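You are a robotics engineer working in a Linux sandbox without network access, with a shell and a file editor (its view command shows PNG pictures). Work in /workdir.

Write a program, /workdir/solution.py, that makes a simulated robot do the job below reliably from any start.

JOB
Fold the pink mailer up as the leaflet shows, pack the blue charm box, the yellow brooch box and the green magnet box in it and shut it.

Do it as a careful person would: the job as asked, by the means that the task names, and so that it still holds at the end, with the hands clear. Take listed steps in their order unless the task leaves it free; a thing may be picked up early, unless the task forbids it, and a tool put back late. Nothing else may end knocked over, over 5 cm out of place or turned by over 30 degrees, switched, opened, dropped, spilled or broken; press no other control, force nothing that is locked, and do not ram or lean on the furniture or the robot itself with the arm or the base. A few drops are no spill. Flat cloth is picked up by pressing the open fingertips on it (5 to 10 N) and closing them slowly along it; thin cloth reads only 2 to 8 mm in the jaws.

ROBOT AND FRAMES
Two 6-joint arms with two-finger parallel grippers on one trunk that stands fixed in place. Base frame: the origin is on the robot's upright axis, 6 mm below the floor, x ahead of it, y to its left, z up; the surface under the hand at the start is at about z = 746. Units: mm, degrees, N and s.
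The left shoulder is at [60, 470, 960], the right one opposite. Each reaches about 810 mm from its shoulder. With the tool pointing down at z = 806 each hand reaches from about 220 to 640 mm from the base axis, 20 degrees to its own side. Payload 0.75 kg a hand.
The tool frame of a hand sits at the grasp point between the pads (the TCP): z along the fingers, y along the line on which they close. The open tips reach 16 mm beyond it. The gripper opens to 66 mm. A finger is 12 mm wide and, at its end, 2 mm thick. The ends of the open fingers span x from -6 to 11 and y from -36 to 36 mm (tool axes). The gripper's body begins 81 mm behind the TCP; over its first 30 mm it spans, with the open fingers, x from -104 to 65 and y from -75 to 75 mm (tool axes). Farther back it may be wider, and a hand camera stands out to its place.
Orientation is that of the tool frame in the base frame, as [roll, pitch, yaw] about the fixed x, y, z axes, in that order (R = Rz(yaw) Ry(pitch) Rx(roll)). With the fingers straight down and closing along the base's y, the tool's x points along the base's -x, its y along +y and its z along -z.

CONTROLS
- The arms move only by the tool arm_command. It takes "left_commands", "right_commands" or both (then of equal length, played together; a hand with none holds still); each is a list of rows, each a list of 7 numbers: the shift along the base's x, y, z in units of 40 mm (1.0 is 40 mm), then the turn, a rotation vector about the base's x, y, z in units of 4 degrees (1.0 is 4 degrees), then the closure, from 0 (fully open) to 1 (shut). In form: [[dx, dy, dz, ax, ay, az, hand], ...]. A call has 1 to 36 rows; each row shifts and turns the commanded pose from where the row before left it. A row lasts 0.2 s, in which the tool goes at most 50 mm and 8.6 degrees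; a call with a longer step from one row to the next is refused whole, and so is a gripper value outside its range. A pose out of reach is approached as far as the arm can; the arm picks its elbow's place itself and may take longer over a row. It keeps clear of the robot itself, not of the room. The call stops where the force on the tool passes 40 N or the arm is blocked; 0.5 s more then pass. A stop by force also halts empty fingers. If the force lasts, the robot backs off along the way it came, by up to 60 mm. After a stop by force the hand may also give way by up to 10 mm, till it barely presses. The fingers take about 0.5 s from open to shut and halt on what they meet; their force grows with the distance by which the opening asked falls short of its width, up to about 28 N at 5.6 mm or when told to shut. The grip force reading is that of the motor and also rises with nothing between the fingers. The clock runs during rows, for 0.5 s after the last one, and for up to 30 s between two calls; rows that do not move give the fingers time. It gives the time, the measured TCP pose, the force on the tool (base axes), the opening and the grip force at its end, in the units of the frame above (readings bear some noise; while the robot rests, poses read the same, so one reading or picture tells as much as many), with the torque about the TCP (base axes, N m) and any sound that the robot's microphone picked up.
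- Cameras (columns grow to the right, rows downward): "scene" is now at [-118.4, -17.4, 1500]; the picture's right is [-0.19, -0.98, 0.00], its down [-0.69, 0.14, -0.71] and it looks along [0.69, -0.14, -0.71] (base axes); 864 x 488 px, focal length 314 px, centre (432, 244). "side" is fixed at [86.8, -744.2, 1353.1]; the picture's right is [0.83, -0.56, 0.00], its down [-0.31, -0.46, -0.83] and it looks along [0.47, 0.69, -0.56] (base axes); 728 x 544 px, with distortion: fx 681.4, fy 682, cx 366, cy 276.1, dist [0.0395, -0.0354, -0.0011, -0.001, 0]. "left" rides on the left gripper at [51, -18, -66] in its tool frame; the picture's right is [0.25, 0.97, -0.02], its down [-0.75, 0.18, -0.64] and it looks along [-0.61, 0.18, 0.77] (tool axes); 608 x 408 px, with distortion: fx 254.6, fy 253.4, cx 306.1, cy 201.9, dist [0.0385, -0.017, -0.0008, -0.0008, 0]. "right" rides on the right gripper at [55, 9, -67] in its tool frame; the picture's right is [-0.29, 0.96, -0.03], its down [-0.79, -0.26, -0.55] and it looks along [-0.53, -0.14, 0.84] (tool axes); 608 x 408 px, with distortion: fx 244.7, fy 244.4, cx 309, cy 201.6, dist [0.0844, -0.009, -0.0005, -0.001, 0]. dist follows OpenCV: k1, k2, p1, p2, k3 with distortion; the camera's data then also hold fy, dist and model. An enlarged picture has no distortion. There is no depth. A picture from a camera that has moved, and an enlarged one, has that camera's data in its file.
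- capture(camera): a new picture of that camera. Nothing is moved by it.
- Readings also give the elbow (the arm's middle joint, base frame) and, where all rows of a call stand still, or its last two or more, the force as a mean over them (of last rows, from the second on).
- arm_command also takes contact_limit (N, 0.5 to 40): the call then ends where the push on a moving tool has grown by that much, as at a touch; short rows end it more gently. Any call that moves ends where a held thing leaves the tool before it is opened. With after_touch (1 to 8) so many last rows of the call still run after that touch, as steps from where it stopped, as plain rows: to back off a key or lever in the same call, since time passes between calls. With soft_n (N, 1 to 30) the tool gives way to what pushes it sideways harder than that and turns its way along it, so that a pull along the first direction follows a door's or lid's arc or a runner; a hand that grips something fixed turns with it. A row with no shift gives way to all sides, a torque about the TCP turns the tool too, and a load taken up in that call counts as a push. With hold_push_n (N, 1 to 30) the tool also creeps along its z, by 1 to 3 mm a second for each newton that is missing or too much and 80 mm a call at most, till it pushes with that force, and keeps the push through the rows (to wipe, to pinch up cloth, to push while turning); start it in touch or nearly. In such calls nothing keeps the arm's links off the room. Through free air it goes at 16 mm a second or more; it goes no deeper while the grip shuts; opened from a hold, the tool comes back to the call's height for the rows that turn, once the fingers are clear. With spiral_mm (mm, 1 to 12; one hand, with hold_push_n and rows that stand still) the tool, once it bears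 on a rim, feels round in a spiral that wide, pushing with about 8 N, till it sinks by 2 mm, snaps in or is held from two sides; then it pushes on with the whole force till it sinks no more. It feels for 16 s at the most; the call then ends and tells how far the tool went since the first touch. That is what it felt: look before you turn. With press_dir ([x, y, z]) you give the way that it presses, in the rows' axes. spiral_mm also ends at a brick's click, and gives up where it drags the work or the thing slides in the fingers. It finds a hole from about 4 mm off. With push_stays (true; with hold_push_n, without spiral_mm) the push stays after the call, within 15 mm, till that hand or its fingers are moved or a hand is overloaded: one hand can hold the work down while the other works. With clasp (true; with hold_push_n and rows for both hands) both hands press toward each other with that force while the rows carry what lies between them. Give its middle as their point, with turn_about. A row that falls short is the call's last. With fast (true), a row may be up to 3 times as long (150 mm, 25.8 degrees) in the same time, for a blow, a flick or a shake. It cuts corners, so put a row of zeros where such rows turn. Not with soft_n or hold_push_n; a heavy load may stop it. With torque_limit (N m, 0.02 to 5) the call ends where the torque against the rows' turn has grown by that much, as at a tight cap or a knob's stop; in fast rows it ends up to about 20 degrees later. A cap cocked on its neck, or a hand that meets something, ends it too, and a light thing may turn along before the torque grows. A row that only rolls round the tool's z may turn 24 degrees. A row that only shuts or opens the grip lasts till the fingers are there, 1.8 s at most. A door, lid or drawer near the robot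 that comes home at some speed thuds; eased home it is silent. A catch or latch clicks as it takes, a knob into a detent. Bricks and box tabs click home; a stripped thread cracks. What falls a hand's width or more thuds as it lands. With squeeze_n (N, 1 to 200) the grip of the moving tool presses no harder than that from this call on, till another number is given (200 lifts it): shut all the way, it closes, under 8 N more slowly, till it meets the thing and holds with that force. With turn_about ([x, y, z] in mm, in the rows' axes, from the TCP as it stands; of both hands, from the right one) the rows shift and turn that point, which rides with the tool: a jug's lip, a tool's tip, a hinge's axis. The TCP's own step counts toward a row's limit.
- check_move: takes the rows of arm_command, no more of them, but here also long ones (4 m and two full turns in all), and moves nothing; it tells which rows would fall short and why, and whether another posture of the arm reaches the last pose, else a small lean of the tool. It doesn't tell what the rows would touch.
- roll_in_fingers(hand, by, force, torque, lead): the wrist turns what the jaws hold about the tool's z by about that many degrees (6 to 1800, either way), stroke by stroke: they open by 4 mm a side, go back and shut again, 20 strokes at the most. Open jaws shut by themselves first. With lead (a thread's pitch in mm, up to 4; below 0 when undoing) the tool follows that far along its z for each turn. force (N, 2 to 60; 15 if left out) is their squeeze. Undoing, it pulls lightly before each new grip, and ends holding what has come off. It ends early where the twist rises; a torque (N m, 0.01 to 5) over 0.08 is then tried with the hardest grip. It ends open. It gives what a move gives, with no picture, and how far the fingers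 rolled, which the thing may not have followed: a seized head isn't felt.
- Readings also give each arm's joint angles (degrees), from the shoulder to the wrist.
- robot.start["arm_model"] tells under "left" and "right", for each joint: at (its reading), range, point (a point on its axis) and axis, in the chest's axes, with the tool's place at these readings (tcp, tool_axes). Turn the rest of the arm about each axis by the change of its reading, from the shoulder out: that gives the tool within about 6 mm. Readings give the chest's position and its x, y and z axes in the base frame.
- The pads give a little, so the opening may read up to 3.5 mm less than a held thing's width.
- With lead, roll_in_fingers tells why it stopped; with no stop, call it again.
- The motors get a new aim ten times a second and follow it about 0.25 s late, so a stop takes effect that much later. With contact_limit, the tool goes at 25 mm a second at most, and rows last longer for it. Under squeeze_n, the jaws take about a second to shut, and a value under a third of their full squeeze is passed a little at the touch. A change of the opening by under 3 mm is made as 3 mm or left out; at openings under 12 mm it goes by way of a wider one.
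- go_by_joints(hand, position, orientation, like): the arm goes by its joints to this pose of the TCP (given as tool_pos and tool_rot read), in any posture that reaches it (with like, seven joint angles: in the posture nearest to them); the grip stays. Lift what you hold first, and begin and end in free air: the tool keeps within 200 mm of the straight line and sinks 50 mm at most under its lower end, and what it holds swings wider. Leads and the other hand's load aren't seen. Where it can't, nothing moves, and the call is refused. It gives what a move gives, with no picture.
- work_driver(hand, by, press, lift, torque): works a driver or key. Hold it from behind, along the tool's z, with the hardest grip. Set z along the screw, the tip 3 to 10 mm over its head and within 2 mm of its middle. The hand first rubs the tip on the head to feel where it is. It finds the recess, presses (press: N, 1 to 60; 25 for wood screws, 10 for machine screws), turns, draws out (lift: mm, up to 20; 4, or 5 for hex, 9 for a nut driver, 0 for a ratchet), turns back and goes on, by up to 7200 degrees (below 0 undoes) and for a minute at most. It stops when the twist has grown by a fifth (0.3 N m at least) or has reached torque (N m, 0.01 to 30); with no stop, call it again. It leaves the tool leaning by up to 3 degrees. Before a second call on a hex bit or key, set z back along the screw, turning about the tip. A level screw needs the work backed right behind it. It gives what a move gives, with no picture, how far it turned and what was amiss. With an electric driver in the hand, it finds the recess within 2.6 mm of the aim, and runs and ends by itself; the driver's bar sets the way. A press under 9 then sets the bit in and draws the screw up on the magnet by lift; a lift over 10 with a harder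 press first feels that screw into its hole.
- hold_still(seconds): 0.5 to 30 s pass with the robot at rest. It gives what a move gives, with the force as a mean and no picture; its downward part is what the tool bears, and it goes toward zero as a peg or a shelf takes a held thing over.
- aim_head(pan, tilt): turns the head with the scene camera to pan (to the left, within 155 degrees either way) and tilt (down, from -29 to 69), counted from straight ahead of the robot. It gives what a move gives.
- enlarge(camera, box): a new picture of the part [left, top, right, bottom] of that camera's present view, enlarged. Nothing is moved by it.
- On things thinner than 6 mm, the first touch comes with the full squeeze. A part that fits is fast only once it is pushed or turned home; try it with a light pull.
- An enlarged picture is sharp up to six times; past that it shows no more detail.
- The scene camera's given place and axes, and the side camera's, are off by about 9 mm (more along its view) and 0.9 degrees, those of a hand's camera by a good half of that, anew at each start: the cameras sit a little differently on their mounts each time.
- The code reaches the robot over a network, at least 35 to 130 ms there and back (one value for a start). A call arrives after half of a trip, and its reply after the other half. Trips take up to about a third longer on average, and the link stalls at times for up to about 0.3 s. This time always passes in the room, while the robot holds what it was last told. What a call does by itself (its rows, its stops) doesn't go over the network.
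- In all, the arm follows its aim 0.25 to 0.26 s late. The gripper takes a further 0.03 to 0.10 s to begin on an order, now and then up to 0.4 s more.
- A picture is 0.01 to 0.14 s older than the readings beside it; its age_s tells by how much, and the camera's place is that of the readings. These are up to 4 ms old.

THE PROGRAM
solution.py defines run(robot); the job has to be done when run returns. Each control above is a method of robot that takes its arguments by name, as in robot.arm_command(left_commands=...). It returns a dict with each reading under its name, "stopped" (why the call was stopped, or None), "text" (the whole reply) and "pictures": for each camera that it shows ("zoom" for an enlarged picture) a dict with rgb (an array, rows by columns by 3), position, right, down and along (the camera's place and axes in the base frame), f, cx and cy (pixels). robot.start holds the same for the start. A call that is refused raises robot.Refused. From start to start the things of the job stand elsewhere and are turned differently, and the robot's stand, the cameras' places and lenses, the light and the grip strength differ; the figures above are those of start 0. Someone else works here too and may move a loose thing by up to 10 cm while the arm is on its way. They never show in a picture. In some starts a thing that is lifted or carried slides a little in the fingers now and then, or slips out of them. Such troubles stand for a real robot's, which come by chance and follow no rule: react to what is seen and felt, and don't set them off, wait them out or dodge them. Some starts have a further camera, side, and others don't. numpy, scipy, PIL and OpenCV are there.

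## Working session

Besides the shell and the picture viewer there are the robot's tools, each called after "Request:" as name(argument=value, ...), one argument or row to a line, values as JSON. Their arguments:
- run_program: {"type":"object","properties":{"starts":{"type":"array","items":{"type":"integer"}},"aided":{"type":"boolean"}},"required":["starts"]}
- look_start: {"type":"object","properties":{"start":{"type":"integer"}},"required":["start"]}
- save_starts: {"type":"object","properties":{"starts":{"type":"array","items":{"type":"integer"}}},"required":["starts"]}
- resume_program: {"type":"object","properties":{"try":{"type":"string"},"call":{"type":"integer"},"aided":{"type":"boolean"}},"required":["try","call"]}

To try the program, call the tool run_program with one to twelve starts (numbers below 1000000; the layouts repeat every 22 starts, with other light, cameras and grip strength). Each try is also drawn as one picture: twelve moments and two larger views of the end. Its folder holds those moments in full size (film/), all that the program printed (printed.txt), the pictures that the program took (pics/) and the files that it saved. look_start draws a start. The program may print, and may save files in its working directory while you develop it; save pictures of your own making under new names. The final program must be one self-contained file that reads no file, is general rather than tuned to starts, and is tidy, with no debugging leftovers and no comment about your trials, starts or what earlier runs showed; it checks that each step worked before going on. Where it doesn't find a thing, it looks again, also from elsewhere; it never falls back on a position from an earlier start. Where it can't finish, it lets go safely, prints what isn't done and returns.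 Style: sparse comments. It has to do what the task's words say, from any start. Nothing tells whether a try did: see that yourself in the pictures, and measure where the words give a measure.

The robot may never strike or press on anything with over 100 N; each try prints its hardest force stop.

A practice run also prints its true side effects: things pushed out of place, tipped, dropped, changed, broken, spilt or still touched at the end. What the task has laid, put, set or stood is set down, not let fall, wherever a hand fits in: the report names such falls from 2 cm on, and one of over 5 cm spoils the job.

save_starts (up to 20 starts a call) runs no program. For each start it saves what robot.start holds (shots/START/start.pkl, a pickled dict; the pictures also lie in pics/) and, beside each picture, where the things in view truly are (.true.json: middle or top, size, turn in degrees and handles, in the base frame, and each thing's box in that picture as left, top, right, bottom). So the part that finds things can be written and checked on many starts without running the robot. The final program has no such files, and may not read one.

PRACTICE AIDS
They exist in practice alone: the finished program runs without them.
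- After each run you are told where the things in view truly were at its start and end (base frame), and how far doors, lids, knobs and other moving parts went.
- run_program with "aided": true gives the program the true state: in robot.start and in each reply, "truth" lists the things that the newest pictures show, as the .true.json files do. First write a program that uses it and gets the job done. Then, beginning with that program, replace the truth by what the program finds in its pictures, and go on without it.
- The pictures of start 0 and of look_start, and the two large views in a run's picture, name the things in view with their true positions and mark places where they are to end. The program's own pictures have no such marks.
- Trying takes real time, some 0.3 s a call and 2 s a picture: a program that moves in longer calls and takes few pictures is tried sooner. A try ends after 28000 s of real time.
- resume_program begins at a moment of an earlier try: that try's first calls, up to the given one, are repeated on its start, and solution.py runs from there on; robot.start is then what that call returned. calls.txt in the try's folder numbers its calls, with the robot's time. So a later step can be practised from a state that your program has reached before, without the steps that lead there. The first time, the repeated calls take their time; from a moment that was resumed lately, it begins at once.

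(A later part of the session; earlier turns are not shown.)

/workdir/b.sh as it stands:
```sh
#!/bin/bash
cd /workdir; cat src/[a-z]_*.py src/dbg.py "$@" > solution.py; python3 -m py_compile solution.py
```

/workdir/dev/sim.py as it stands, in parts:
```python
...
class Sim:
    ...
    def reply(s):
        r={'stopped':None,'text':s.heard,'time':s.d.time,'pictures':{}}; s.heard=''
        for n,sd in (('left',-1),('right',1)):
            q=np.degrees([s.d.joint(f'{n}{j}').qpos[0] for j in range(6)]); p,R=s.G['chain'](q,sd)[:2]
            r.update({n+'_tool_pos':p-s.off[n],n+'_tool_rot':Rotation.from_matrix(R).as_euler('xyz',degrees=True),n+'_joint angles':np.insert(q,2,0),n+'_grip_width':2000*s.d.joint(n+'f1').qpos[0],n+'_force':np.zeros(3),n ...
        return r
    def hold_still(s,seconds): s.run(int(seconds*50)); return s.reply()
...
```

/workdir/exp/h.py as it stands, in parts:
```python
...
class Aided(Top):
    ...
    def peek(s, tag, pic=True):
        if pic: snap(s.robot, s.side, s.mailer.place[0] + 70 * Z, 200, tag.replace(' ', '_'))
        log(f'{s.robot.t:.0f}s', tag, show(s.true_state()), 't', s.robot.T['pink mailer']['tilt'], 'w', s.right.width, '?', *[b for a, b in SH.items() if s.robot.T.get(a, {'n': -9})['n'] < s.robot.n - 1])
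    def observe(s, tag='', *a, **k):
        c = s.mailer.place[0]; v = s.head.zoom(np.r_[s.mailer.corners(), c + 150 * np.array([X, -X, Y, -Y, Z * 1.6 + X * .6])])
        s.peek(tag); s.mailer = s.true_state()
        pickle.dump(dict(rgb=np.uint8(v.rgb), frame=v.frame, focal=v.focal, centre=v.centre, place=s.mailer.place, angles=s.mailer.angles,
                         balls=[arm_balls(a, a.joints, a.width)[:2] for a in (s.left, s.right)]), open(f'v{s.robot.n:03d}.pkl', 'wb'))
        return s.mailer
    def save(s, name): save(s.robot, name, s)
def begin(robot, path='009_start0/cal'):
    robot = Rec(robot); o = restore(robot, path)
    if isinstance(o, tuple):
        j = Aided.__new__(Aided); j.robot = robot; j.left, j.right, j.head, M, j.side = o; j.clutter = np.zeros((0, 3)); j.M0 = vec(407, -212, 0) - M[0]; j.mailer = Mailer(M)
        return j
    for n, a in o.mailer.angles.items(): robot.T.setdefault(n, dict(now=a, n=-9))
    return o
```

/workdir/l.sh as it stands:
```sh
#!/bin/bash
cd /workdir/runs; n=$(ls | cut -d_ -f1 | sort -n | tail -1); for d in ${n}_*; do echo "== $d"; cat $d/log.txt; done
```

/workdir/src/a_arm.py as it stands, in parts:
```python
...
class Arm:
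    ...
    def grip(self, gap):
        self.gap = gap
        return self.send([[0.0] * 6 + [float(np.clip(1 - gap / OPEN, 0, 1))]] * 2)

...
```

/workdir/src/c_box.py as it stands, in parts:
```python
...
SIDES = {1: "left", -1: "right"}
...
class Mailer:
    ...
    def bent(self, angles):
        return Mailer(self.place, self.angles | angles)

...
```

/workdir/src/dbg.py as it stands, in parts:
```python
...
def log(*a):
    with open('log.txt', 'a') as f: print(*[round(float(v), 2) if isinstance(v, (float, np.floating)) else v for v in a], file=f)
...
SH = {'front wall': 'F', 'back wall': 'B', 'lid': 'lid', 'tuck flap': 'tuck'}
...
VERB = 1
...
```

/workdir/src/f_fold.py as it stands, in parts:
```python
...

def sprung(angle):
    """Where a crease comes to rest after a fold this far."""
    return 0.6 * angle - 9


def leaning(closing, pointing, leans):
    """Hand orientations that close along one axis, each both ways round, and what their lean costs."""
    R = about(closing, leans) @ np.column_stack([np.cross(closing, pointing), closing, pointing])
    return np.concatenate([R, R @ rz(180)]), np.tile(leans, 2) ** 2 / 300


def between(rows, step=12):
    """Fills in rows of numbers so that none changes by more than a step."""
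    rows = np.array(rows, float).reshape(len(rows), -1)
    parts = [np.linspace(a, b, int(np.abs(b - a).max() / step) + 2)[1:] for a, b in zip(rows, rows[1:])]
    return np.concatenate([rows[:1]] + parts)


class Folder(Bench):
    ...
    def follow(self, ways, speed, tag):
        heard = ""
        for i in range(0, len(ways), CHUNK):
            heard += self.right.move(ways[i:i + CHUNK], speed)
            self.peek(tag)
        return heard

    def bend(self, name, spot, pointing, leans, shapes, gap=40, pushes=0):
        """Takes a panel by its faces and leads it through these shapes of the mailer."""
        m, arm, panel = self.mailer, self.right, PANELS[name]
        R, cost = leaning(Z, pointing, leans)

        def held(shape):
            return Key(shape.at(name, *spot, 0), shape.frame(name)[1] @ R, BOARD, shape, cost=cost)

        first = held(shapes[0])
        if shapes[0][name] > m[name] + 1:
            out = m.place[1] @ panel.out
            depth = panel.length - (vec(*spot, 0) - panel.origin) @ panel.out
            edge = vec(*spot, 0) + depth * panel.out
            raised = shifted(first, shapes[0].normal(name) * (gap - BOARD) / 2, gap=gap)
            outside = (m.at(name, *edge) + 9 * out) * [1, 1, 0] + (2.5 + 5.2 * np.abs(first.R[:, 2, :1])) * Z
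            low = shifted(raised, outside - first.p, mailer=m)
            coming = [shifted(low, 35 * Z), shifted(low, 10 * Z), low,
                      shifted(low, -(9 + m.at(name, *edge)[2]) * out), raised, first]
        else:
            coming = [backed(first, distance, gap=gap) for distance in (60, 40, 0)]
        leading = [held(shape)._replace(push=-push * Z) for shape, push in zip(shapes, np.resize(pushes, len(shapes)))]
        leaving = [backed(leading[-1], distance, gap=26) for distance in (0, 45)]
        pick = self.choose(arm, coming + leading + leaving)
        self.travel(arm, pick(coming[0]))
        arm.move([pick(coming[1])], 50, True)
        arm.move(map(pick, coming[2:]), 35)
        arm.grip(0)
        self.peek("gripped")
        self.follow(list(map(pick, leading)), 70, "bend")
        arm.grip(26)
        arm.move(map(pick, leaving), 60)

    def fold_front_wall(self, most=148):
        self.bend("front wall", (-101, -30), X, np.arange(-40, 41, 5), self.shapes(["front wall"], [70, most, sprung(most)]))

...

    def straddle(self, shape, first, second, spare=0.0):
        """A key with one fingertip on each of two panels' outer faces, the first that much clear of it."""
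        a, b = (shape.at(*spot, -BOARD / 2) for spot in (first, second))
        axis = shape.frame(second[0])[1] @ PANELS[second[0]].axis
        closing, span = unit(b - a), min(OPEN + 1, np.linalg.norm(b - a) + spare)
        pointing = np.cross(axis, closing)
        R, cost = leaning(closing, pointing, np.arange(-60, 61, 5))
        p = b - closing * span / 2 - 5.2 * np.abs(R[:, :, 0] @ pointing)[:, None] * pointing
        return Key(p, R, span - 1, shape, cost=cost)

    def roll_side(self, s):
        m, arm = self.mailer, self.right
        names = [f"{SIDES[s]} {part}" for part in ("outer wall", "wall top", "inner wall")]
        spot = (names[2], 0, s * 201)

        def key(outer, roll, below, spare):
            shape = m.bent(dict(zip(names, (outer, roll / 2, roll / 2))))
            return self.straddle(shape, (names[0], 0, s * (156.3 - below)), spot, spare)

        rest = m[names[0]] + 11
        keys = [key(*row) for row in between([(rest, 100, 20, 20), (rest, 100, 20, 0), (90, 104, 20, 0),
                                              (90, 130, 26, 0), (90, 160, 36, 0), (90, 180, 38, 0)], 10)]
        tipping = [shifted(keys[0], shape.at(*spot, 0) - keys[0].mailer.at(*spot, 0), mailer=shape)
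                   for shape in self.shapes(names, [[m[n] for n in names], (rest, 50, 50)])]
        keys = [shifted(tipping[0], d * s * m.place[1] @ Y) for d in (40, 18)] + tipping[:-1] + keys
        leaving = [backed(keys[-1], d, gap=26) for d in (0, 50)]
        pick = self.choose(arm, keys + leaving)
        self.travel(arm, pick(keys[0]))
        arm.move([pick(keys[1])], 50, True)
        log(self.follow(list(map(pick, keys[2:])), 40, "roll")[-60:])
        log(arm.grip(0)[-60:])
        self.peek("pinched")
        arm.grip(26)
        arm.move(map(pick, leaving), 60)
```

Request:
resume_program(
  try="033_start0",
  call=132,
  aided=true,
)

```text
start 0: the program ran to its end; ended at 526 s after 65 calls; force stops 0; side effects: mailer left inner is still touched; picture: runs/036_start0/film.png
truly, at the start (base frame, mm): pink mailer middle [407.0, -212.0, 747.0], turned -87.0 degrees; blue charm box middle [514.0, 93.0, 759.0], turned -51.0 degrees; pink mailer inside top [411.0, -212.0, 749.0], turned -87.0 degrees; yellow brooch box middle [340.0, 71.0, 759.0], turned -22.0 degrees; green magnet box middle [420.0, 90.0, 759.0], turned 131.0 degrees; white order tray middle [423.0, 79.0, 752.0], turned -85.0 degrees; pink mailer left inner wall middle [397.0, -18.0, 747.0], turned to 0.0 degrees (shut 90.0, open 0.0); pink mailer left wall top middle [398.0, -52.0, 747.0], turned to 0.0 degrees (shut 90.0, open 0.0); pink mailer left outer wall middle [400.0, -87.0, 747.0], turned to -0.0 degrees (shut 90.0, open 0.0); pink mailer left front ear middle [314.0, -102.0, 747.0], turned to -0.0 degrees (shut 90.0, open 0.0); pink mailer front wall middle [320.0, -217.0, 747.0], turned to 0.0 degrees (shut 90.0, open 0.0); pink mailer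 left back ear middle [487.0, -92.0, 747.0], turned to 0.0 degrees (shut 90.0, open 0.0); apple doll arm middle [542.0, 261.0, 767.0], turned -87.0 degrees; pink mailer right front ear middle [327.0, -332.0, 747.0], turned to -0.0 degrees (shut 90.0, open 0.0); pink mailer right outer wall middle [414.0, -337.0, 747.0], turned to -0.0 degrees (shut 90.0, open 0.0); pink mailer back wall middle [495.0, -207.0, 747.0], turned to -0.0 degrees (shut 90.0, open 0.0)
truly, at the end (base frame, mm): pink mailer middle [416.0, -211.0, 747.0], turned -85.0 degrees; blue charm box middle [514.0, 93.0, 759.0], turned -51.0 degrees; pink mailer inside top [420.0, -211.0, 749.0], turned -85.0 degrees; yellow brooch box middle [340.0, 71.0, 759.0], turned -22.0 degrees; green magnet box middle [420.0, 90.0, 759.0], turned 131.0 degrees; pink mailer left inner wall middle [398.0, -18.0, 747.0], turned to 0.5 degrees (shut 90.0, open 0.0); pink mailer left wall top middle [401.0, -52.0, 747.0], turned to -0.5 degrees (shut 90.0, open 0.0); pink mailer front wall middle [358.0, -217.0, 778.0], turned to 86.8 degrees (shut 90.0, open 0.0); pink mailer left outer wall middle [405.0, -87.0, 747.0], turned to 0.0 degrees (shut 90.0, open 0.0); pink mailer right front ear middle [366.0, -331.0, 777.0], turned to -9.0 degrees (shut 90.0, open 0.0); pink mailer left front ear middle [344.0, -103.0, 777.0], turned to -9.0 degrees (shut 90.0, open 0.0); white order tray middle [423.0, 79.0, 752.0], turned -85.0 degrees; pink mailer left back ear middle [492.0, -88.0, 748.0], turned to 0.9 degrees (shut 90.0, open 0.0); pink mailer right outer wall middle [428.0, -336.0, 747.0], turned to 0.1 degrees (shut 90.0, open 0.0); pink mailer right wall top middle [432.0, -370.0, 747.0], turned to -0.3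 degrees (shut 90.0, open 0.0); pink mailer back wall middle [504.0, -203.0, 747.0], turned to -0.0 degrees (shut 90.0, open 0.0)
truly, parts that move: pink mailer left inner wall turns from 90 (shut) to 0 (open) degrees: 0 at the start, 0 to 3.1 on the way, 0.5 at the end; pink mailer left wall top turns from 90 (shut) to 0 (open) degrees: 0 at the start, -0.5 to 2.1 on the way, -0.5 at the end; pink mailer left outer wall turns from 90 (shut) to 0 (open) degrees: -0 at the start, -4.1 to 0.2 on the way, 0 at the end; pink mailer left front ear turns from 90 (shut) to 0 (open) degrees: -0 at the start, -20.6 to -0 on the way, -9 at the end; pink mailer front wall turns from 90 (shut) to 0 (open) degrees: 0 at the start, 0 to 145.4 on the way, 86.8 at the end; pink mailer left back ear turns from 90 (shut) to 0 (open) degrees: 0 at the start, 0 to 0.9 on the way, 0.9 at the end; pink mailer right front ear turns from 90 (shut) to 0 (open) degrees: -0 at the start, -20.6 to -0 on the way, -9 at the end; pink mailer right outer wall turns from 90 (shut) to 0 (open) degrees: -0 at the start, -0.6 to 0.6 on the way, 0.1 at the end
```

```bash
cd /workdir && ./l.sh
```

```text
== 036_start0
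   plan r 21@-128 21@-128 19@-123 15@-85 28@-28 39@-20 61@-12:112[9/10 rail(515,-259,22)]
140 0 peak 137.9 rest 77.0 117.17
140 3 peak 138.1 rest 79.6 136.87
140 6 peak 138.2 rest 80.2 159.06
140 15 peak 138.3 rest 80.5 192.58
140 30 peak 137.7 rest 80.5 241.81
140 60 peak 137.8 rest 80.5 335.72
150 0 peak 142.3 rest 82.2 350.17
150 10 peak 142.2 rest 85.9 376.81
150 30 peak 143.8 rest 86.8 432.26
```

```bash
cd /workdir && python3 - <<'E'
s=open('src/f_fold.py').read()
s=s.replace('''def sprung(angle):
    """Where a crease comes to rest after a fold this far."""
    return 0.6 * angle - 9


''','')
s=s.replace("shapes, gap=40, pushes=0):\n        \"\"\"Takes a panel by its faces and leads it through these shapes of the mailer.\"\"\"","names, there, back, gap=40, dwell=8):\n        \"\"\"Takes a panel by its faces and leads it there and back. A row holds crease angles and a push.\"\"\"")
s=s.replace('''        R, cost = leaning(Z, pointing, leans)

        def held''','''        R, cost = leaning(Z, pointing, leans)
        rows, peak = between(there + back), len(between(there))
        shapes = [m.bent(dict(zip(names, row))) for row in rows]

        def held''')
s=s.replace("zip(shapes, np.resize(pushes, len(shapes)))","zip(shapes, rows[:, -1])")
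s=s.replace('''        self.follow(list(map(pick, leading)), 70, "bend")
''','''        self.follow(list(map(pick, leading[:peak])), 70, "bend")
        self.robot.hold_still(seconds=dwell)
        self.follow(list(map(pick, leading[peak:])), 70, "back")
''')
a=s.index("    def fold_front_wall"); b=s.index("    def straddle")
s=s[:a]+'''    def fold_front_wall(self, most=152):
        self.bend("front wall", (-101, -30), X, np.arange(-40, 41, 5), ["front wall"],
                  [(70, 0), (135, 0), (most, 5)], [(100, 0)])

    def fold_back_wall(self, most=160):
        there = [(0, 0, 45, 0), (10, 14, 45, 0), (30, 26, 45, 0), (60, 34, 10, 0), (80, 20, 10, 2), (92, 10, 10, 8),
                 (115, -13, 10, 8), (135, -38, 10, 8), (most, 92 - most, 10, 14)]
        self.bend("right lid wing", (182, -106), Y, np.arange(-40, 41, 5), ["back wall", "lid", "right lid wing"],
                  there, [(120, -65, 10, 2), (100, -45, 20, 0)])

    def fold_ear(self, s, end, most=152):
        name = f"{SIDES[s]} {'back' if end > 0 else 'front'} ear"
        self.bend(name, (98 * end, 124 * s), -end * X, s * end * np.arange(-20, 56, 5), [name],
                  [(self.mailer[name], 0), (most, 0)], [(90, 0)], 30)

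    def raise_side(self, s):
        names = [f"{SIDES[s]} {part}" for part in ("outer wall", "wall top", "inner wall")]
        self.bend(names[2], (0, 198 * s), -s * Y, np.arange(-40, 41, 5), names,
                  [(0, 0, 50, 0), (20, 8, 45, 0), (90, 10, 35, 0), (91, 90, -35, 3)], [(58, 60, -10, 0)])

'''+s[b:]
s=s.replace('''        log(self.follow(list(map(pick, keys[2:])), 40, "roll")[-60:])
        log(arm.grip(0)[-60:])''','''        self.follow(list(map(pick, keys[2:])), 40, "roll")
        arm.grip(0)''')
open('src/f_fold.py','w').write(s)
s=open('exp/h.py').read()
s=s.replace("'w', s.right.width, '?', *[b for a, b in SH.items() if s.robot.T.get(a, {'n': -9})['n'] < s.robot.n - 1])","'w', s.right.width, np.int_(s.right.reply['right_force']))")
open('exp/h.py','w').write(s)
E
cat > exp/e.py <<'E'
def run(robot):
    global CHUNK, VERB; VERB = 1
    j = begin(robot, '033_start0/f')
    CHUNK=60
    j.fold_front_wall(); j.observe('F'); j.save('F')
    j.fold_back_wall(); j.observe('B'); j.save('B')
    j.fold_ear(-1,-1); j.observe('fe')
    j.fold_ear(-1,1); j.observe('be'); j.save('E')
    CHUNK=3
    j.raise_side(-1); j.observe('raised'); j.save('R')
E
./b.sh exp/h.py exp/e.py
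```

```text
(no output)
```

Request:
resume_program(
  try="033_start0",
  call=115,
  aided=true,
)

```text
start 0: the program crashed; ended at 307 s after 20 calls; force stops 1, the hardest at 48 N; side effects: mailer right dust is still touched; mailer left inner is still touched; picture: runs/037_start0/film.png
truly, at the start (base frame, mm): pink mailer middle [407.0, -212.0, 747.0], turned -87.0 degrees; blue charm box middle [514.0, 93.0, 759.0], turned -51.0 degrees; pink mailer inside top [411.0, -212.0, 749.0], turned -87.0 degrees; yellow brooch box middle [340.0, 71.0, 759.0], turned -22.0 degrees; green magnet box middle [420.0, 90.0, 759.0], turned 131.0 degrees; white order tray middle [423.0, 79.0, 752.0], turned -85.0 degrees; pink mailer left inner wall middle [397.0, -18.0, 747.0], turned to 0.0 degrees (shut 90.0, open 0.0); pink mailer left wall top middle [398.0, -52.0, 747.0], turned to 0.0 degrees (shut 90.0, open 0.0); pink mailer left outer wall middle [400.0, -87.0, 747.0], turned to -0.0 degrees (shut 90.0, open 0.0); pink mailer left front ear middle [314.0, -102.0, 747.0], turned to -0.0 degrees (shut 90.0, open 0.0); pink mailer front wall middle [320.0, -217.0, 747.0], turned to 0.0 degrees (shut 90.0, open 0.0); pink mailer left back ear middle [487.0, -92.0, 747.0], turned to 0.0 degrees (shut 90.0, open 0.0); apple doll arm middle [542.0, 261.0, 767.0], turned -87.0 degrees; pink mailer right front ear middle [327.0, -332.0, 747.0], turned to -0.0 degrees (shut 90.0, open 0.0); pink mailer right outer wall middle [414.0, -337.0, 747.0], turned to -0.0 degrees (shut 90.0, open 0.0); pink mailer back wall middle [495.0, -207.0, 747.0], turned to -0.0 degrees (shut 90.0, open 0.0)
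truly, at the end (base frame, mm): pink mailer middle [416.0, -211.0, 750.0], turned -85.0 degrees; blue charm box middle [514.0, 93.0, 759.0], turned -51.0 degrees; pink mailer inside top [420.0, -211.0, 752.0], turned -85.0 degrees; yellow brooch box middle [340.0, 71.0, 759.0], turned -22.0 degrees; green magnet box middle [420.0, 90.0, 759.0], turned 131.0 degrees; pink mailer right lid wing middle [432.0, -319.0, 854.0], turned to 6.9 degrees (shut 90.0, open 0.0); pink mailer left inner wall middle [399.0, -18.0, 747.0], turned to 3.1 degrees (shut 90.0, open 0.0); pink mailer left wall top middle [402.0, -52.0, 747.0], turned to 2.1 degrees (shut 90.0, open 0.0); pink mailer left outer wall middle [405.0, -87.0, 750.0], turned to -7.1 degrees (shut 90.0, open 0.0); pink mailer left back ear middle [451.0, -94.0, 782.0], turned to 1.4 degrees (shut 90.0, open 0.0); pink mailer left front ear middle [346.0, -103.0, 784.0], turned to -1.1 degrees (shut 90.0, open 0.0); pink mailer right back ear middle [472.0, -322.0, 775.0], turned to -0.4 degrees (shut 90.0, open 0.0); white order tray middle [423.0, 79.0, 752.0], turned -85.0 degrees; pink mailer right front ear middle [366.0, -332.0, 776.0], turned to -1.1 degrees (shut 90.0, open 0.0); pink mailer lid middle [425.0, -214.0, 858.0], turned to 5.4 degrees (shut 90.0, open 0.0); pink mailer right outer wall middle [427.0, -336.0, 747.0], turned to 1.9 degrees (shut 90.0, open 0.0)
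truly, parts that move: pink mailer left inner wall turns from 90 (shut) to 0 (open) degrees: 0 at the start, 0 to 3.9 on the way, 3.1 at the end; pink mailer left wall top turns from 90 (shut) to 0 (open) degrees: 0 at the start, -0.5 to 2.7 on the way, 2.1 at the end; pink mailer left outer wall turns from 90 (shut) to 0 (open) degrees: -0 at the start, -8 to 2.2 on the way, -7.1 at the end; pink mailer left front ear turns from 90 (shut) to 0 (open) degrees: -0 at the start, -7.6 to -0 on the way, -1.1 at the end; pink mailer front wall turns from 90 (shut) to 0 (open) degrees: 0 at the start, 0 to 140.1 on the way, 82.9 at the end; pink mailer left back ear turns from 90 (shut) to 0 (open) degrees: 0 at the start, 0 to 1.7 on the way, 1.4 at the end; pink mailer right front ear turns from 90 (shut) to 0 (open) degrees: -0 at the start, -7.6 to -0 on the way, -1.1 at the end; pink mailer right outer wall turns from 90 (shut) to 0 (open) degrees: -0 at the start, -0 to 2.3 on the way, 1.9 at the end
Traceback (most recent call last):
  File "solution.py", line 1144, in run
    j.fold_back_wall(); j.observe('B'); j.save('B')
    ~~~~~~~~~~~~~~~~^^
  File "solution.py", line 994, in fold_back_wall
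    self.bend("right lid wing", (182, -106), Y, np.arange(-40, 41, 5), ["back wall", "lid", "right lid wing"],
    ~~~~~~~~~^^^^^^^^^^^^^^^^^^^^^^^^^^^^^^^^^^^^^^^^^^^^^^^^^^^^^^^^^^^^^^^^^^^^^^^^^^^^^^^^^^^^^^^^^^^^^^^^^
  File "solution.py", line 981, in bend
    self.follow(list(map(pick, leading[:peak])), 70, "bend")
    ~~~~~~~~~~~^^^^^^^^^^^^^^^^^^^^^^^^^^^^^^^^^^^^^^^^^^^^^
  File "solution.py", line 947, in follow
    heard += self.right.move(ways[i:i + CHUNK], speed)
             ~~~~~~~~~~~~~~~^^^^^^^^^^^^^^^^^^^^^^^^^^
  File "solution.py", line 231, in move
    return self.play(steps, speed, free)
           ~~~~~~~~~^^^^^^^^^^^^^^^^^^^^
  File "solution.py", line 254, in play
    heard += self.send(part.tolist())
             ~~~~~~~~~^^^^^^^^^^^^^^^
  File "solution.py", line 272, in send
    raise Trouble(f"the {self.name} arm was stopped: {self.reply['stopped'] or 'out of reach'}")
<run_path>.Trouble: the right arm was stopped: stopped in row 35 (right hand): the force on the tool passed its limit at 48 N (the readings are from after the stop); the commanded pose is now the measured one
```

```bash
cd /workdir && ./l.sh
```

```text
== 037_start0
   plan r 32@-122 32@-122:34 27@-105 34@-46 65@-24:382[14/22 rail(504,-284,12)] 39@-38 27@-66
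268s gripped (408,-214) y4 F=67 Lo=-2 Lt=2 Li=3 Ri=17 Rw=17 t 3 w 2.1 [ 9  8 -1]
274s bend (420,-214) y7 F=140 Lfe=-7 Lo=-8 Lt=2 Li=4 Rfe=-7 Ro=2 Ri=17 Rw=17 t 2 w 3.4 [-28 -12  23]
285s back (417,-213) y6 F=97 Lo=-5 Lt=3 Li=4 Ri=17 Rw=17 t 1 w 2.1 [14  4 -4]
289s F (417,-214) y6 F=83 Ri=17 Rw=17 t 0 w 26.0 [-1  0 -5]
CHECKPOINT F 037_start0 call 129 t 288.6 real 93
   plan r 45@-84 45@-84 78@-115 92@-94 91@-94 90@-94:30 87@-94 79@-101
300s gripped (416,-214) y6 F=83 Lbe=2 Lo=2 Ri=17 Rw=40 t 3 w 1.9 [-9  2  3]
   ! 20 ['stops so far: 1, the hardest at 48 N', 'stopped in row 35 (right hand): the force on the tool passed its limit at 48 N (the readings are from after the stop); the commanded pose is now the measured one']
```

View /workdir/runs/037_start0/film.png

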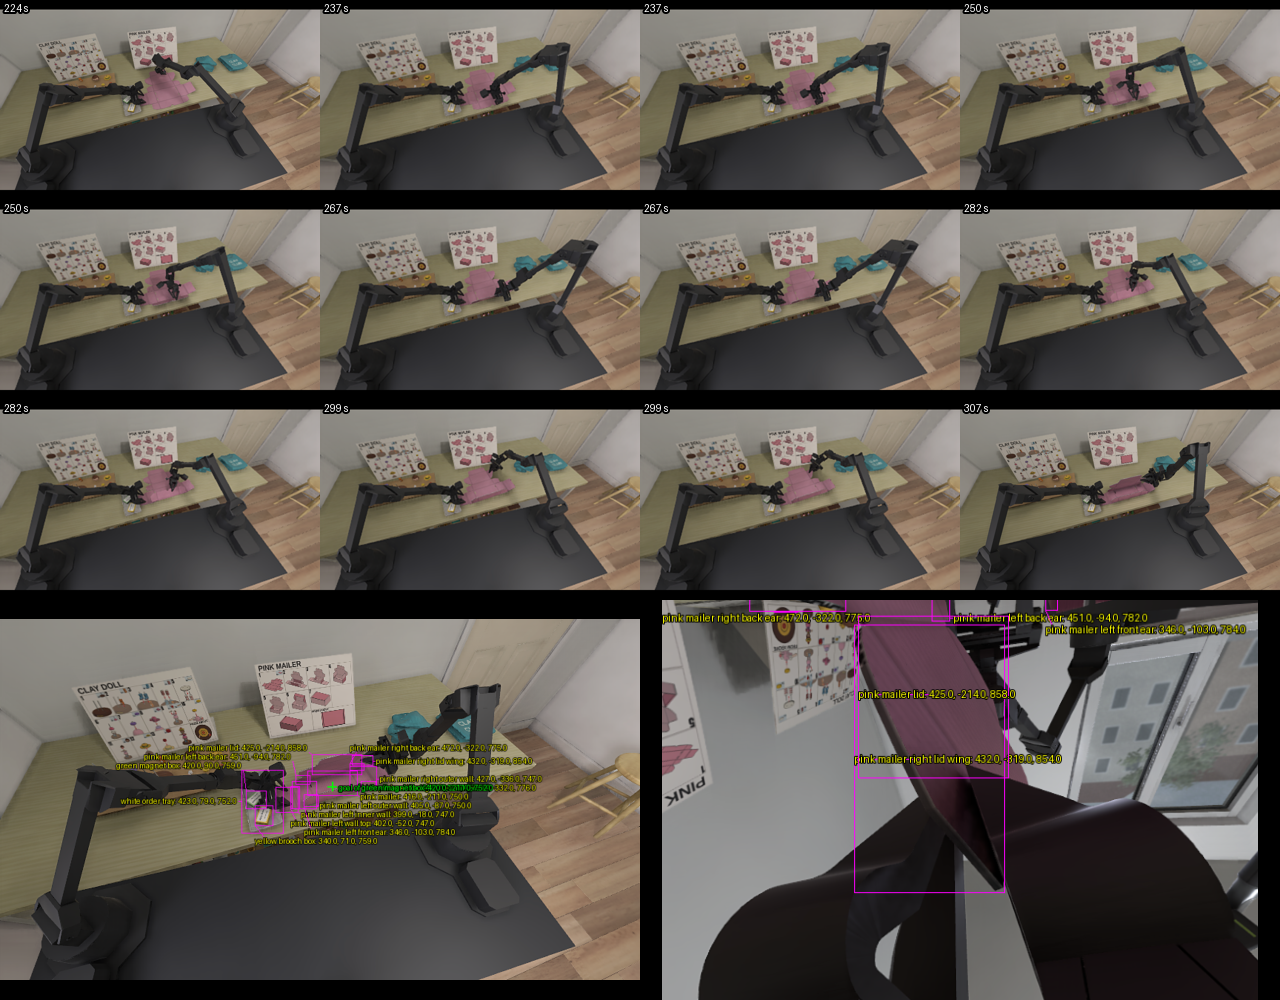

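```bash
cd /workdir && tail -n 32 runs/033_start0/log.txt | cut -c1-170; tail -n 3 runs/037_start0/calls.txt | cut -c1-300
```

```text
      [5.4 8.5] [-54.1  16. ] 59.0 0.1 [2.4, 2.0, 3.8]
      [6.7 0. ] [-52.9   7. ] 59.0 0.1 [0.1, 2.5, 19.1]
      [5.2 5.3] [-53.9   2.8] 58.2 0.1 [-10.5, -6.9, 20.9]
      [5.8 0.5] [-53.7   2.8] 58.6 0.0 [2.2, 3.6, 27.9]
      [0.3 4.1] [-53.6   3.4] 52.9 7.5 [-8.8, -6.5, 19.7]
      [-14.   40.8] [-56.6   8.2] 52.7 7.1 [-14.7, -8.3, 23.4]
250s prised (407,-215) y4 F=40 Ri=17 Rw=17 t 0 w 52.7 ? lid tuck Lw Rbe Rw
      [-22.8  67.8] [-75.7  27.1] 65.7 0.0 [-2.1, -1.4, -5.7]
253s f (407,-215) y4 F=15 Ri=17 Rw=17 t 0 w 65.7 ? lid tuck Lw Rbe Ri Rw
CHECKPOINT f 033_start0 call 115 t 253.1 real 52
   plan r 22@-149:35 22@-149:35 13@-126 27@-18 61@-8:95[13/22 rail(510,-252,22)] 49@-9 17@-32 13@-128
269s gripped (409,-214) y4 F=67 Lo=-4 Lt=2 Li=3 Ri=17 Rw=17 t 1 w 2.1 ? lid tuck Lw Rbe Ri Rw
272s bend (409,-215) y4 F=102 Ri=17 Rw=17 t 1 w 2.1 ? lid tuck Lw Rbe Ri Rw
275s bend (413,-215) y5 F=142 Lfe=-10 Rfe=-10 Ri=17 Rw=17 t 0 w 3.4 ? lid tuck Lw Rt Ri Rw
278s bend (413,-214) y5 F=102 Lo=-2 Li=2 Ri=17 Rw=17 t 1 w 2.1 ? lid tuck Lw Rbe Ri Rw
280s bend (412,-214) y5 F=79 Lo=-4 Lt=2 Li=3 Ri=17 Rw=17 t 1 w 2.1 ? lid tuck Lw Rbe Ri Rw
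284s F (412,-215) y5 F=75 Ri=17 Rw=17 t 0 w 26.0 ? tuck Rbe Rw
CHECKPOINT F 033_start0 call 132 t 284.0 real 110
   plan r 45@-85 45@-85 87@-106 92@-95 91@-95 90@-95:40[25/38 cam(392,-415,34)] 79@-95 81@-97
301s gripped (412,-215) y5 F=75 Lbe=2 Lo=2 Ri=17 Rw=36 t 3 w 2.9 ? Lw Rfe Rt Ri
303s bend (410,-215) y4 F=75 B=13 lid=11 Ri=17 Rw=40 t 2 w 2.5 ? Lw Rfe Rt Ri
307s bend (409,-215) y4 F=75 B=47 lid=17 Lo=-3 Ri=17 Rw=31 t 1 w 2.7 ? Lw Rfe Rt Ri
310s bend (409,-215) y4 F=75 B=69 lid=26 Lo=-5 Li=2 Ri=17 Rw=8 t 1 w 1.9 ? Lw Rfe Rt Ri
311s bend (409,-215) y4 F=75 B=86 lid=18 Lo=-6 Lt=2 Li=3 Ro=2 Ri=17 Rw=8 t 2 w 2.1 ? Lw Rfe Rt Ri
313s bend (409,-215) y4 F=75 B=109 lid=-2 Lo=-7 Lt=2 Li=3 Ro=2 Ri=17 Rw=8 t 2 w 2.5 ? tuck Lw Rt Ri
315s bend (409,-215) y4 F=75 B=140 lid=-42 Lbe=-5 Lo=-8 Lt=2 Li=4 Rbe=-6 Ro=2 Ri=17 Rw=7 t 2 w 2.1 ? tuck Lw Rt Ri
317s bend (409,-215) y4 F=75 B=144 lid=-60 Lbe=-15 Lo=-9 Lt=2 Li=4 Rbe=-15 Ro=2 Ri=17 Rw=8 t 2 w 1.9 ? tuck Lw Rt Ri
320s bend (409,-215) y4 F=75 B=118 lid=-62 Lbe=-2 Lo=-9 Lt=2 Li=4 Rbe=-3 Ro=2 Ri=17 Rw=9 t 2 w 1.9 ? Lw Rfe Rt Ri
322s bend (408,-215) y4 F=75 B=90 lid=-55 Lbe=-2 Lo=-7 Lt=2 Li=3 Rbe=-3 Ro=2 Ri=17 Rw=19 t 2 w 2.1 ? Lw Rfe Ro Rt Ri
324s bend (408,-215) y4 F=75 B=84 lid=-32 Lbe=-2 Lo=-8 Lt=2 Li=4 Rbe=-3 Ro=2 Ri=17 Rw=15 t 2 w 1.9 ? Lw Rfe Ro Rt Ri
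328s B (408,-216) y4 F=75 B=72 lid=-32 Lbe=-2 Rbe=-3 Ri=17 Rw=16 t 0 w 25.8 ? tuck Lw Rfe
CHECKPOINT B 033_start0 call 161 t 327.6 real 189
133 299.7 s arm_command
134 299.8 s enlarge
135 307.2 s arm_command
```

```bash
cd /workdir && cat > exp/e.py <<'E'
def run(robot):
    global CHUNK, VERB; VERB = 1
    j = begin(robot, '034_start0/E')
    CHUNK=2; s=-1
    names = [f"{SIDES[s]} {part}" for part in ("outer wall", "wall top", "inner wall")]
    j.bend(names[2], (0, 198 * s), -s * Y, np.arange(-40, 41, 5), names,
                  [(0, 0, 50, 0), (20, 8, 45, 0), (94, 10, 35, 0), (96, 90, -40, 3)], [(58, 60, -10, 0)])
    j.observe('raised'); j.save('R')
    j.roll_side(-1); j.observe('rolled')
E
./b.sh exp/h.py exp/e.py
```

```text
(no output)
```

Request:
resume_program(
  try="034_start0",
  call=196,
  aided=true,
)

```text
start 0: the program ran to its end; ended at 463 s after 62 calls; force stops 0; side effects: mailer right inner is still touched; mailer left inner is still touched; picture: runs/038_start0/film.png
truly, at the start (base frame, mm): pink mailer middle [407.0, -212.0, 747.0], turned -87.0 degrees; blue charm box middle [514.0, 93.0, 759.0], turned -51.0 degrees; pink mailer inside top [411.0, -212.0, 749.0], turned -87.0 degrees; yellow brooch box middle [340.0, 71.0, 759.0], turned -22.0 degrees; green magnet box middle [420.0, 90.0, 759.0], turned 131.0 degrees; white order tray middle [423.0, 79.0, 752.0], turned -85.0 degrees; pink mailer left inner wall middle [397.0, -18.0, 747.0], turned to 0.0 degrees (shut 90.0, open 0.0); pink mailer left wall top middle [398.0, -52.0, 747.0], turned to 0.0 degrees (shut 90.0, open 0.0); pink mailer left outer wall middle [400.0, -87.0, 747.0], turned to -0.0 degrees (shut 90.0, open 0.0); pink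 mailer left front ear middle [314.0, -102.0, 747.0], turned to -0.0 degrees (shut 90.0, open 0.0); pink mailer front wall middle [320.0, -217.0, 747.0], turned to 0.0 degrees (shut 90.0, open 0.0); pink mailer left back ear middle [487.0, -92.0, 747.0], turned to 0.0 degrees (shut 90.0, open 0.0); apple doll arm middle [542.0, 261.0, 767.0], turned -87.0 degrees; pink mailer right front ear middle [327.0, -332.0, 747.0], turned to -0.0 degrees (shut 90.0, open 0.0); pink mailer right outer wall middle [414.0, -337.0, 747.0], turned to -0.0 degrees (shut 90.0, open 0.0); pink mailer back wall middle [495.0, -207.0, 747.0], turned to -0.0 degrees (shut 90.0, open 0.0)
truly, at the end (base frame, mm): pink mailer middle [410.0, -213.0, 747.0], turned -86.0 degrees; blue charm box middle [514.0, 93.0, 759.0], turned -51.0 degrees; pink mailer inside top [414.0, -212.0, 749.0], turned -86.0 degrees; yellow brooch box middle [340.0, 71.0, 759.0], turned -22.0 degrees; green magnet box middle [420.0, 90.0, 759.0], turned 131.0 degrees; pink mailer left inner wall middle [398.0, -19.0, 747.0], turned to 0.4 degrees (shut 90.0, open 0.0); pink mailer right wall top middle [417.0, -310.0, 812.0], turned to 53.9 degrees (shut 90.0, open 0.0); pink mailer right inner wall middle [415.0, -278.0, 824.0], turned to 23.4 degrees (shut 90.0, open 0.0); pink mailer left wall top middle [400.0, -53.0, 747.0], turned to -0.4 degrees (shut 90.0, open 0.0); pink mailer right outer wall middle [417.0, -309.0, 779.0], turned to 84.2 degrees (shut 90.0, open 0.0); pink mailer left outer wall middle [402.0, -88.0, 747.0], turned to -0.0 degrees (shut 90.0, open 0.0); pink mailer right front ear middle [365.0, -306.0, 786.0], turned to 90.2 degrees (shut 90.0, open 0.0); pink mailer right back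 ear middle [480.0, -299.0, 786.0], turned to 87.1 degrees (shut 90.0, open 0.0); pink mailer left front ear middle [330.0, -103.0, 773.0], turned to -0.5 degrees (shut 90.0, open 0.0); white order tray middle [423.0, 79.0, 752.0], turned -85.0 degrees; pink mailer left back ear middle [483.0, -93.0, 766.0], turned to -2.2 degrees (shut 90.0, open 0.0)
truly, parts that move: pink mailer left inner wall turns from 90 (shut) to 0 (open) degrees: 0 at the start, 0 to 1.5 on the way, 0.4 at the end; pink mailer left wall top turns from 90 (shut) to 0 (open) degrees: 0 at the start, -0.5 to 1.7 on the way, -0.4 at the end; pink mailer left outer wall turns from 90 (shut) to 0 (open) degrees: -0 at the start, -0.2 to 2.3 on the way, -0 at the end; pink mailer left front ear turns from 90 (shut) to 0 (open) degrees: -0 at the start, -1.1 to -0 on the way, -0.5 at the end; pink mailer front wall turns from 90 (shut) to 0 (open) degrees: 0 at the start, 0 to 75.2 on the way, 75 at the end; pink mailer left back ear turns from 90 (shut) to 0 (open) degrees: 0 at the start, -2.2 to 0 on the way, -2.2 at the end; pink mailer right front ear turns from 90 (shut) to 0 (open) degrees: -0 at the start, -1.1 to 155.4 on the way, 90.2 at the end; pink mailer right outer wall turns from 90 (shut) to 0 (open) degrees: -0 at the start, -0 to 118.6 on the way, 84.2 at the end
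```

```bash
cd /workdir && ./l.sh
```

```text
== 038_start0
   plan r 41@-71 41@-71 41@-71 13@-33 41@79 53@81 47@80 21@64
400s gripped (408,-216) y4 F=75 B=71 lid=-32 Lbe=-2 Lo=2 Rfe=73 Rbe=73 Ro=4 Rt=5 Ri=28 Rw=16 t 2 w 6.5 [-9  8  3]
402s bend (408,-215) y4 F=75 B=72 lid=-32 Lbe=-2 Lo=2 Rfe=73 Rbe=73 Ro=6 Rt=8 Ri=33 Rw=16 t 4 w 6.3 [10  2 -4]
404s bend (408,-215) y4 F=75 B=71 lid=-32 Lbe=-2 Lo=2 Lt=2 Rfe=73 Rbe=73 Ro=18 Rt=14 Ri=45 Rw=16 t 5 w 1.9 [ 1 -1 -6]
406s bend (408,-216) y4 F=74 B=71 lid=-32 Lbe=-2 Lo=2 Rfe=74 Rbe=73 Ro=50 Rt=10 Ri=38 Rw=16 t 3 w 1.9 [-11  -5   0]
408s bend (408,-216) y4 F=70 B=67 lid=-32 Lbe=-2 Lo=2 Rfe=84 Rbe=83 Ro=76 Rt=8 Ri=33 Rw=16 t 3 w 1.9 [-9 -9  0]
410s bend (408,-216) y4 F=70 B=67 lid=-32 Lbe=-2 Lo=2 Rfe=111 Rbe=108 Ro=97 Rt=8 Ri=31 Rw=16 t 3 w 1.9 [-10 -13   2]
411s bend (408,-216) y4 F=67 B=65 lid=-32 Lbe=-2 Lo=2 Rfe=120 Rbe=117 Ro=100 Rt=8 Ri=30 Rw=16 t 3 w 1.9 [ -9 -13   2]
413s bend (408,-216) y4 F=65 B=63 lid=-32 Lbe=-2 Lo=2 Rfe=130 Rbe=127 Ro=104 Rt=8 Ri=30 Rw=16 t 2 w 1.9 [ -9 -13   4]
414s bend (408,-216) y4 F=62 B=60 lid=-32 Lbe=-2 Rfe=136 Rbe=133 Ro=106 Rt=9 Ri=29 Rw=16 t 1 w 1.9 [-10 -15   3]
416s bend (408,-216) y4 F=60 B=58 lid=-32 Lbe=-2 Rfe=136 Rbe=134 Ro=108 Rt=9 Ri=30 Rw=16 t 0 w 1.9 [ -8 -14   4]
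426s back (408,-216) y4 F=57 B=51 lid=-32 Lbe=-2 Rfe=89 Rbe=89 Ro=89 Rt=6 Ri=30 Rw=16 t 1 w 1.9 [11  7 -3]
428s back (408,-216) y4 F=59 B=52 lid=-32 Lbe=-2 Lo=2 Rfe=75 Rbe=74 Ro=66 Rt=6 Ri=33 Rw=16 t 3 w 1.9 [12  7 -2]
431s raised (408,-216) y4 F=59 B=52 lid=-32 Lbe=-2 Rfe=75 Rbe=73 Ro=62 Ri=22 Rw=16 t 0 w 25.8 [-1 -2 -5]
CHECKPOINT R 038_start0 call 228 t 431.0 real 147
   plan r 41@-86 41@-86 41@-86 21@-86 7@-86 3@-86 1@-86
439s roll (408,-216) y4 F=59 B=52 lid=-32 Lbe=-2 Rfe=79 Rbe=77 Ro=72 Ri=22 Rw=16 t 0 w 65.7 [10 -1 -5]
441s roll (408,-216) y4 F=59 B=52 lid=-32 Lbe=-2 Rfe=89 Rbe=89 Ro=89 Rt=2 Ri=22 Rw=16 t 0 w 65.9 [ 2 -1  3]
443s roll (408,-216) y4 F=59 B=53 lid=-32 Lbe=-2 Rfe=106 Rbe=104 Ro=98 Rt=12 Ri=41 Rw=16 t 0 w 65.9 [ 1  0 10]
446s roll (408,-216) y4 F=59 B=54 lid=-32 Lbe=-2 Rfe=110 Rbe=107 Ro=100 Rt=10 Ri=36 Rw=16 t 0 w 54.6 [6 0 0]
448s roll (408,-216) y4 F=58 B=53 lid=-32 Lbe=-2 Rfe=134 Rbe=127 Ro=108 Rt=15 Ri=39 Rw=16 t 0 w 48.9 [-2 -3  0]
450s roll (408,-216) y4 F=55 B=49 lid=-32 Lbe=-2 Rfe=148 Rbe=138 Ro=114 Rt=44 Ri=43 Rw=16 t 0 w 45.4 [-7 -2  7]
452s roll (408,-216) y4 F=53 B=45 lid=-32 Lbe=-2 Rfe=150 Rbe=140 Ro=116 Rt=69 Ri=39 Rw=16 t 0 w 37.8 [-9  0 10]
454s roll (408,-216) y4 F=51 B=44 lid=-32 Lbe=-2 Rfe=155 Rbe=142 Ro=118 Rt=76 Ri=35 Rw=16 t 0 w 34.6 [-7  4 16]
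455s roll (408,-216) y4 F=50 B=43 lid=-32 Lbe=-2 Rfe=155 Rbe=144 Ro=119 Rt=81 Ri=31 Rw=16 t 0 w 25.4 [-3 15 22]
456s roll (408,-216) y4 F=49 B=41 lid=-32 Lbe=-2 Rfe=152 Rbe=142 Ro=118 Rt=83 Ri=30 Rw=16 t 0 w 21.8 [-15  10  21]
458s roll (408,-216) y4 F=49 B=40 lid=-32 Lbe=-2 Rfe=152 Rbe=142 Ro=117 Rt=84 Ri=29 Rw=16 t 0 w 21.6 [-7 19 31]
459s pinched (408,-216) y4 F=48 B=40 lid=-32 Lbe=-2 Rfe=152 Rbe=142 Ro=117 Rt=85 Ri=29 Rw=16 t 0 w 21.6 [-6 18 30]
463s rolled (408,-216) y4 F=58 B=40 lid=-32 Lbe=-2 Rfe=90 Rbe=87 Ro=84 Rt=54 Ri=23 Rw=16 t 0 w 26.5 [-1  0 -6]
```

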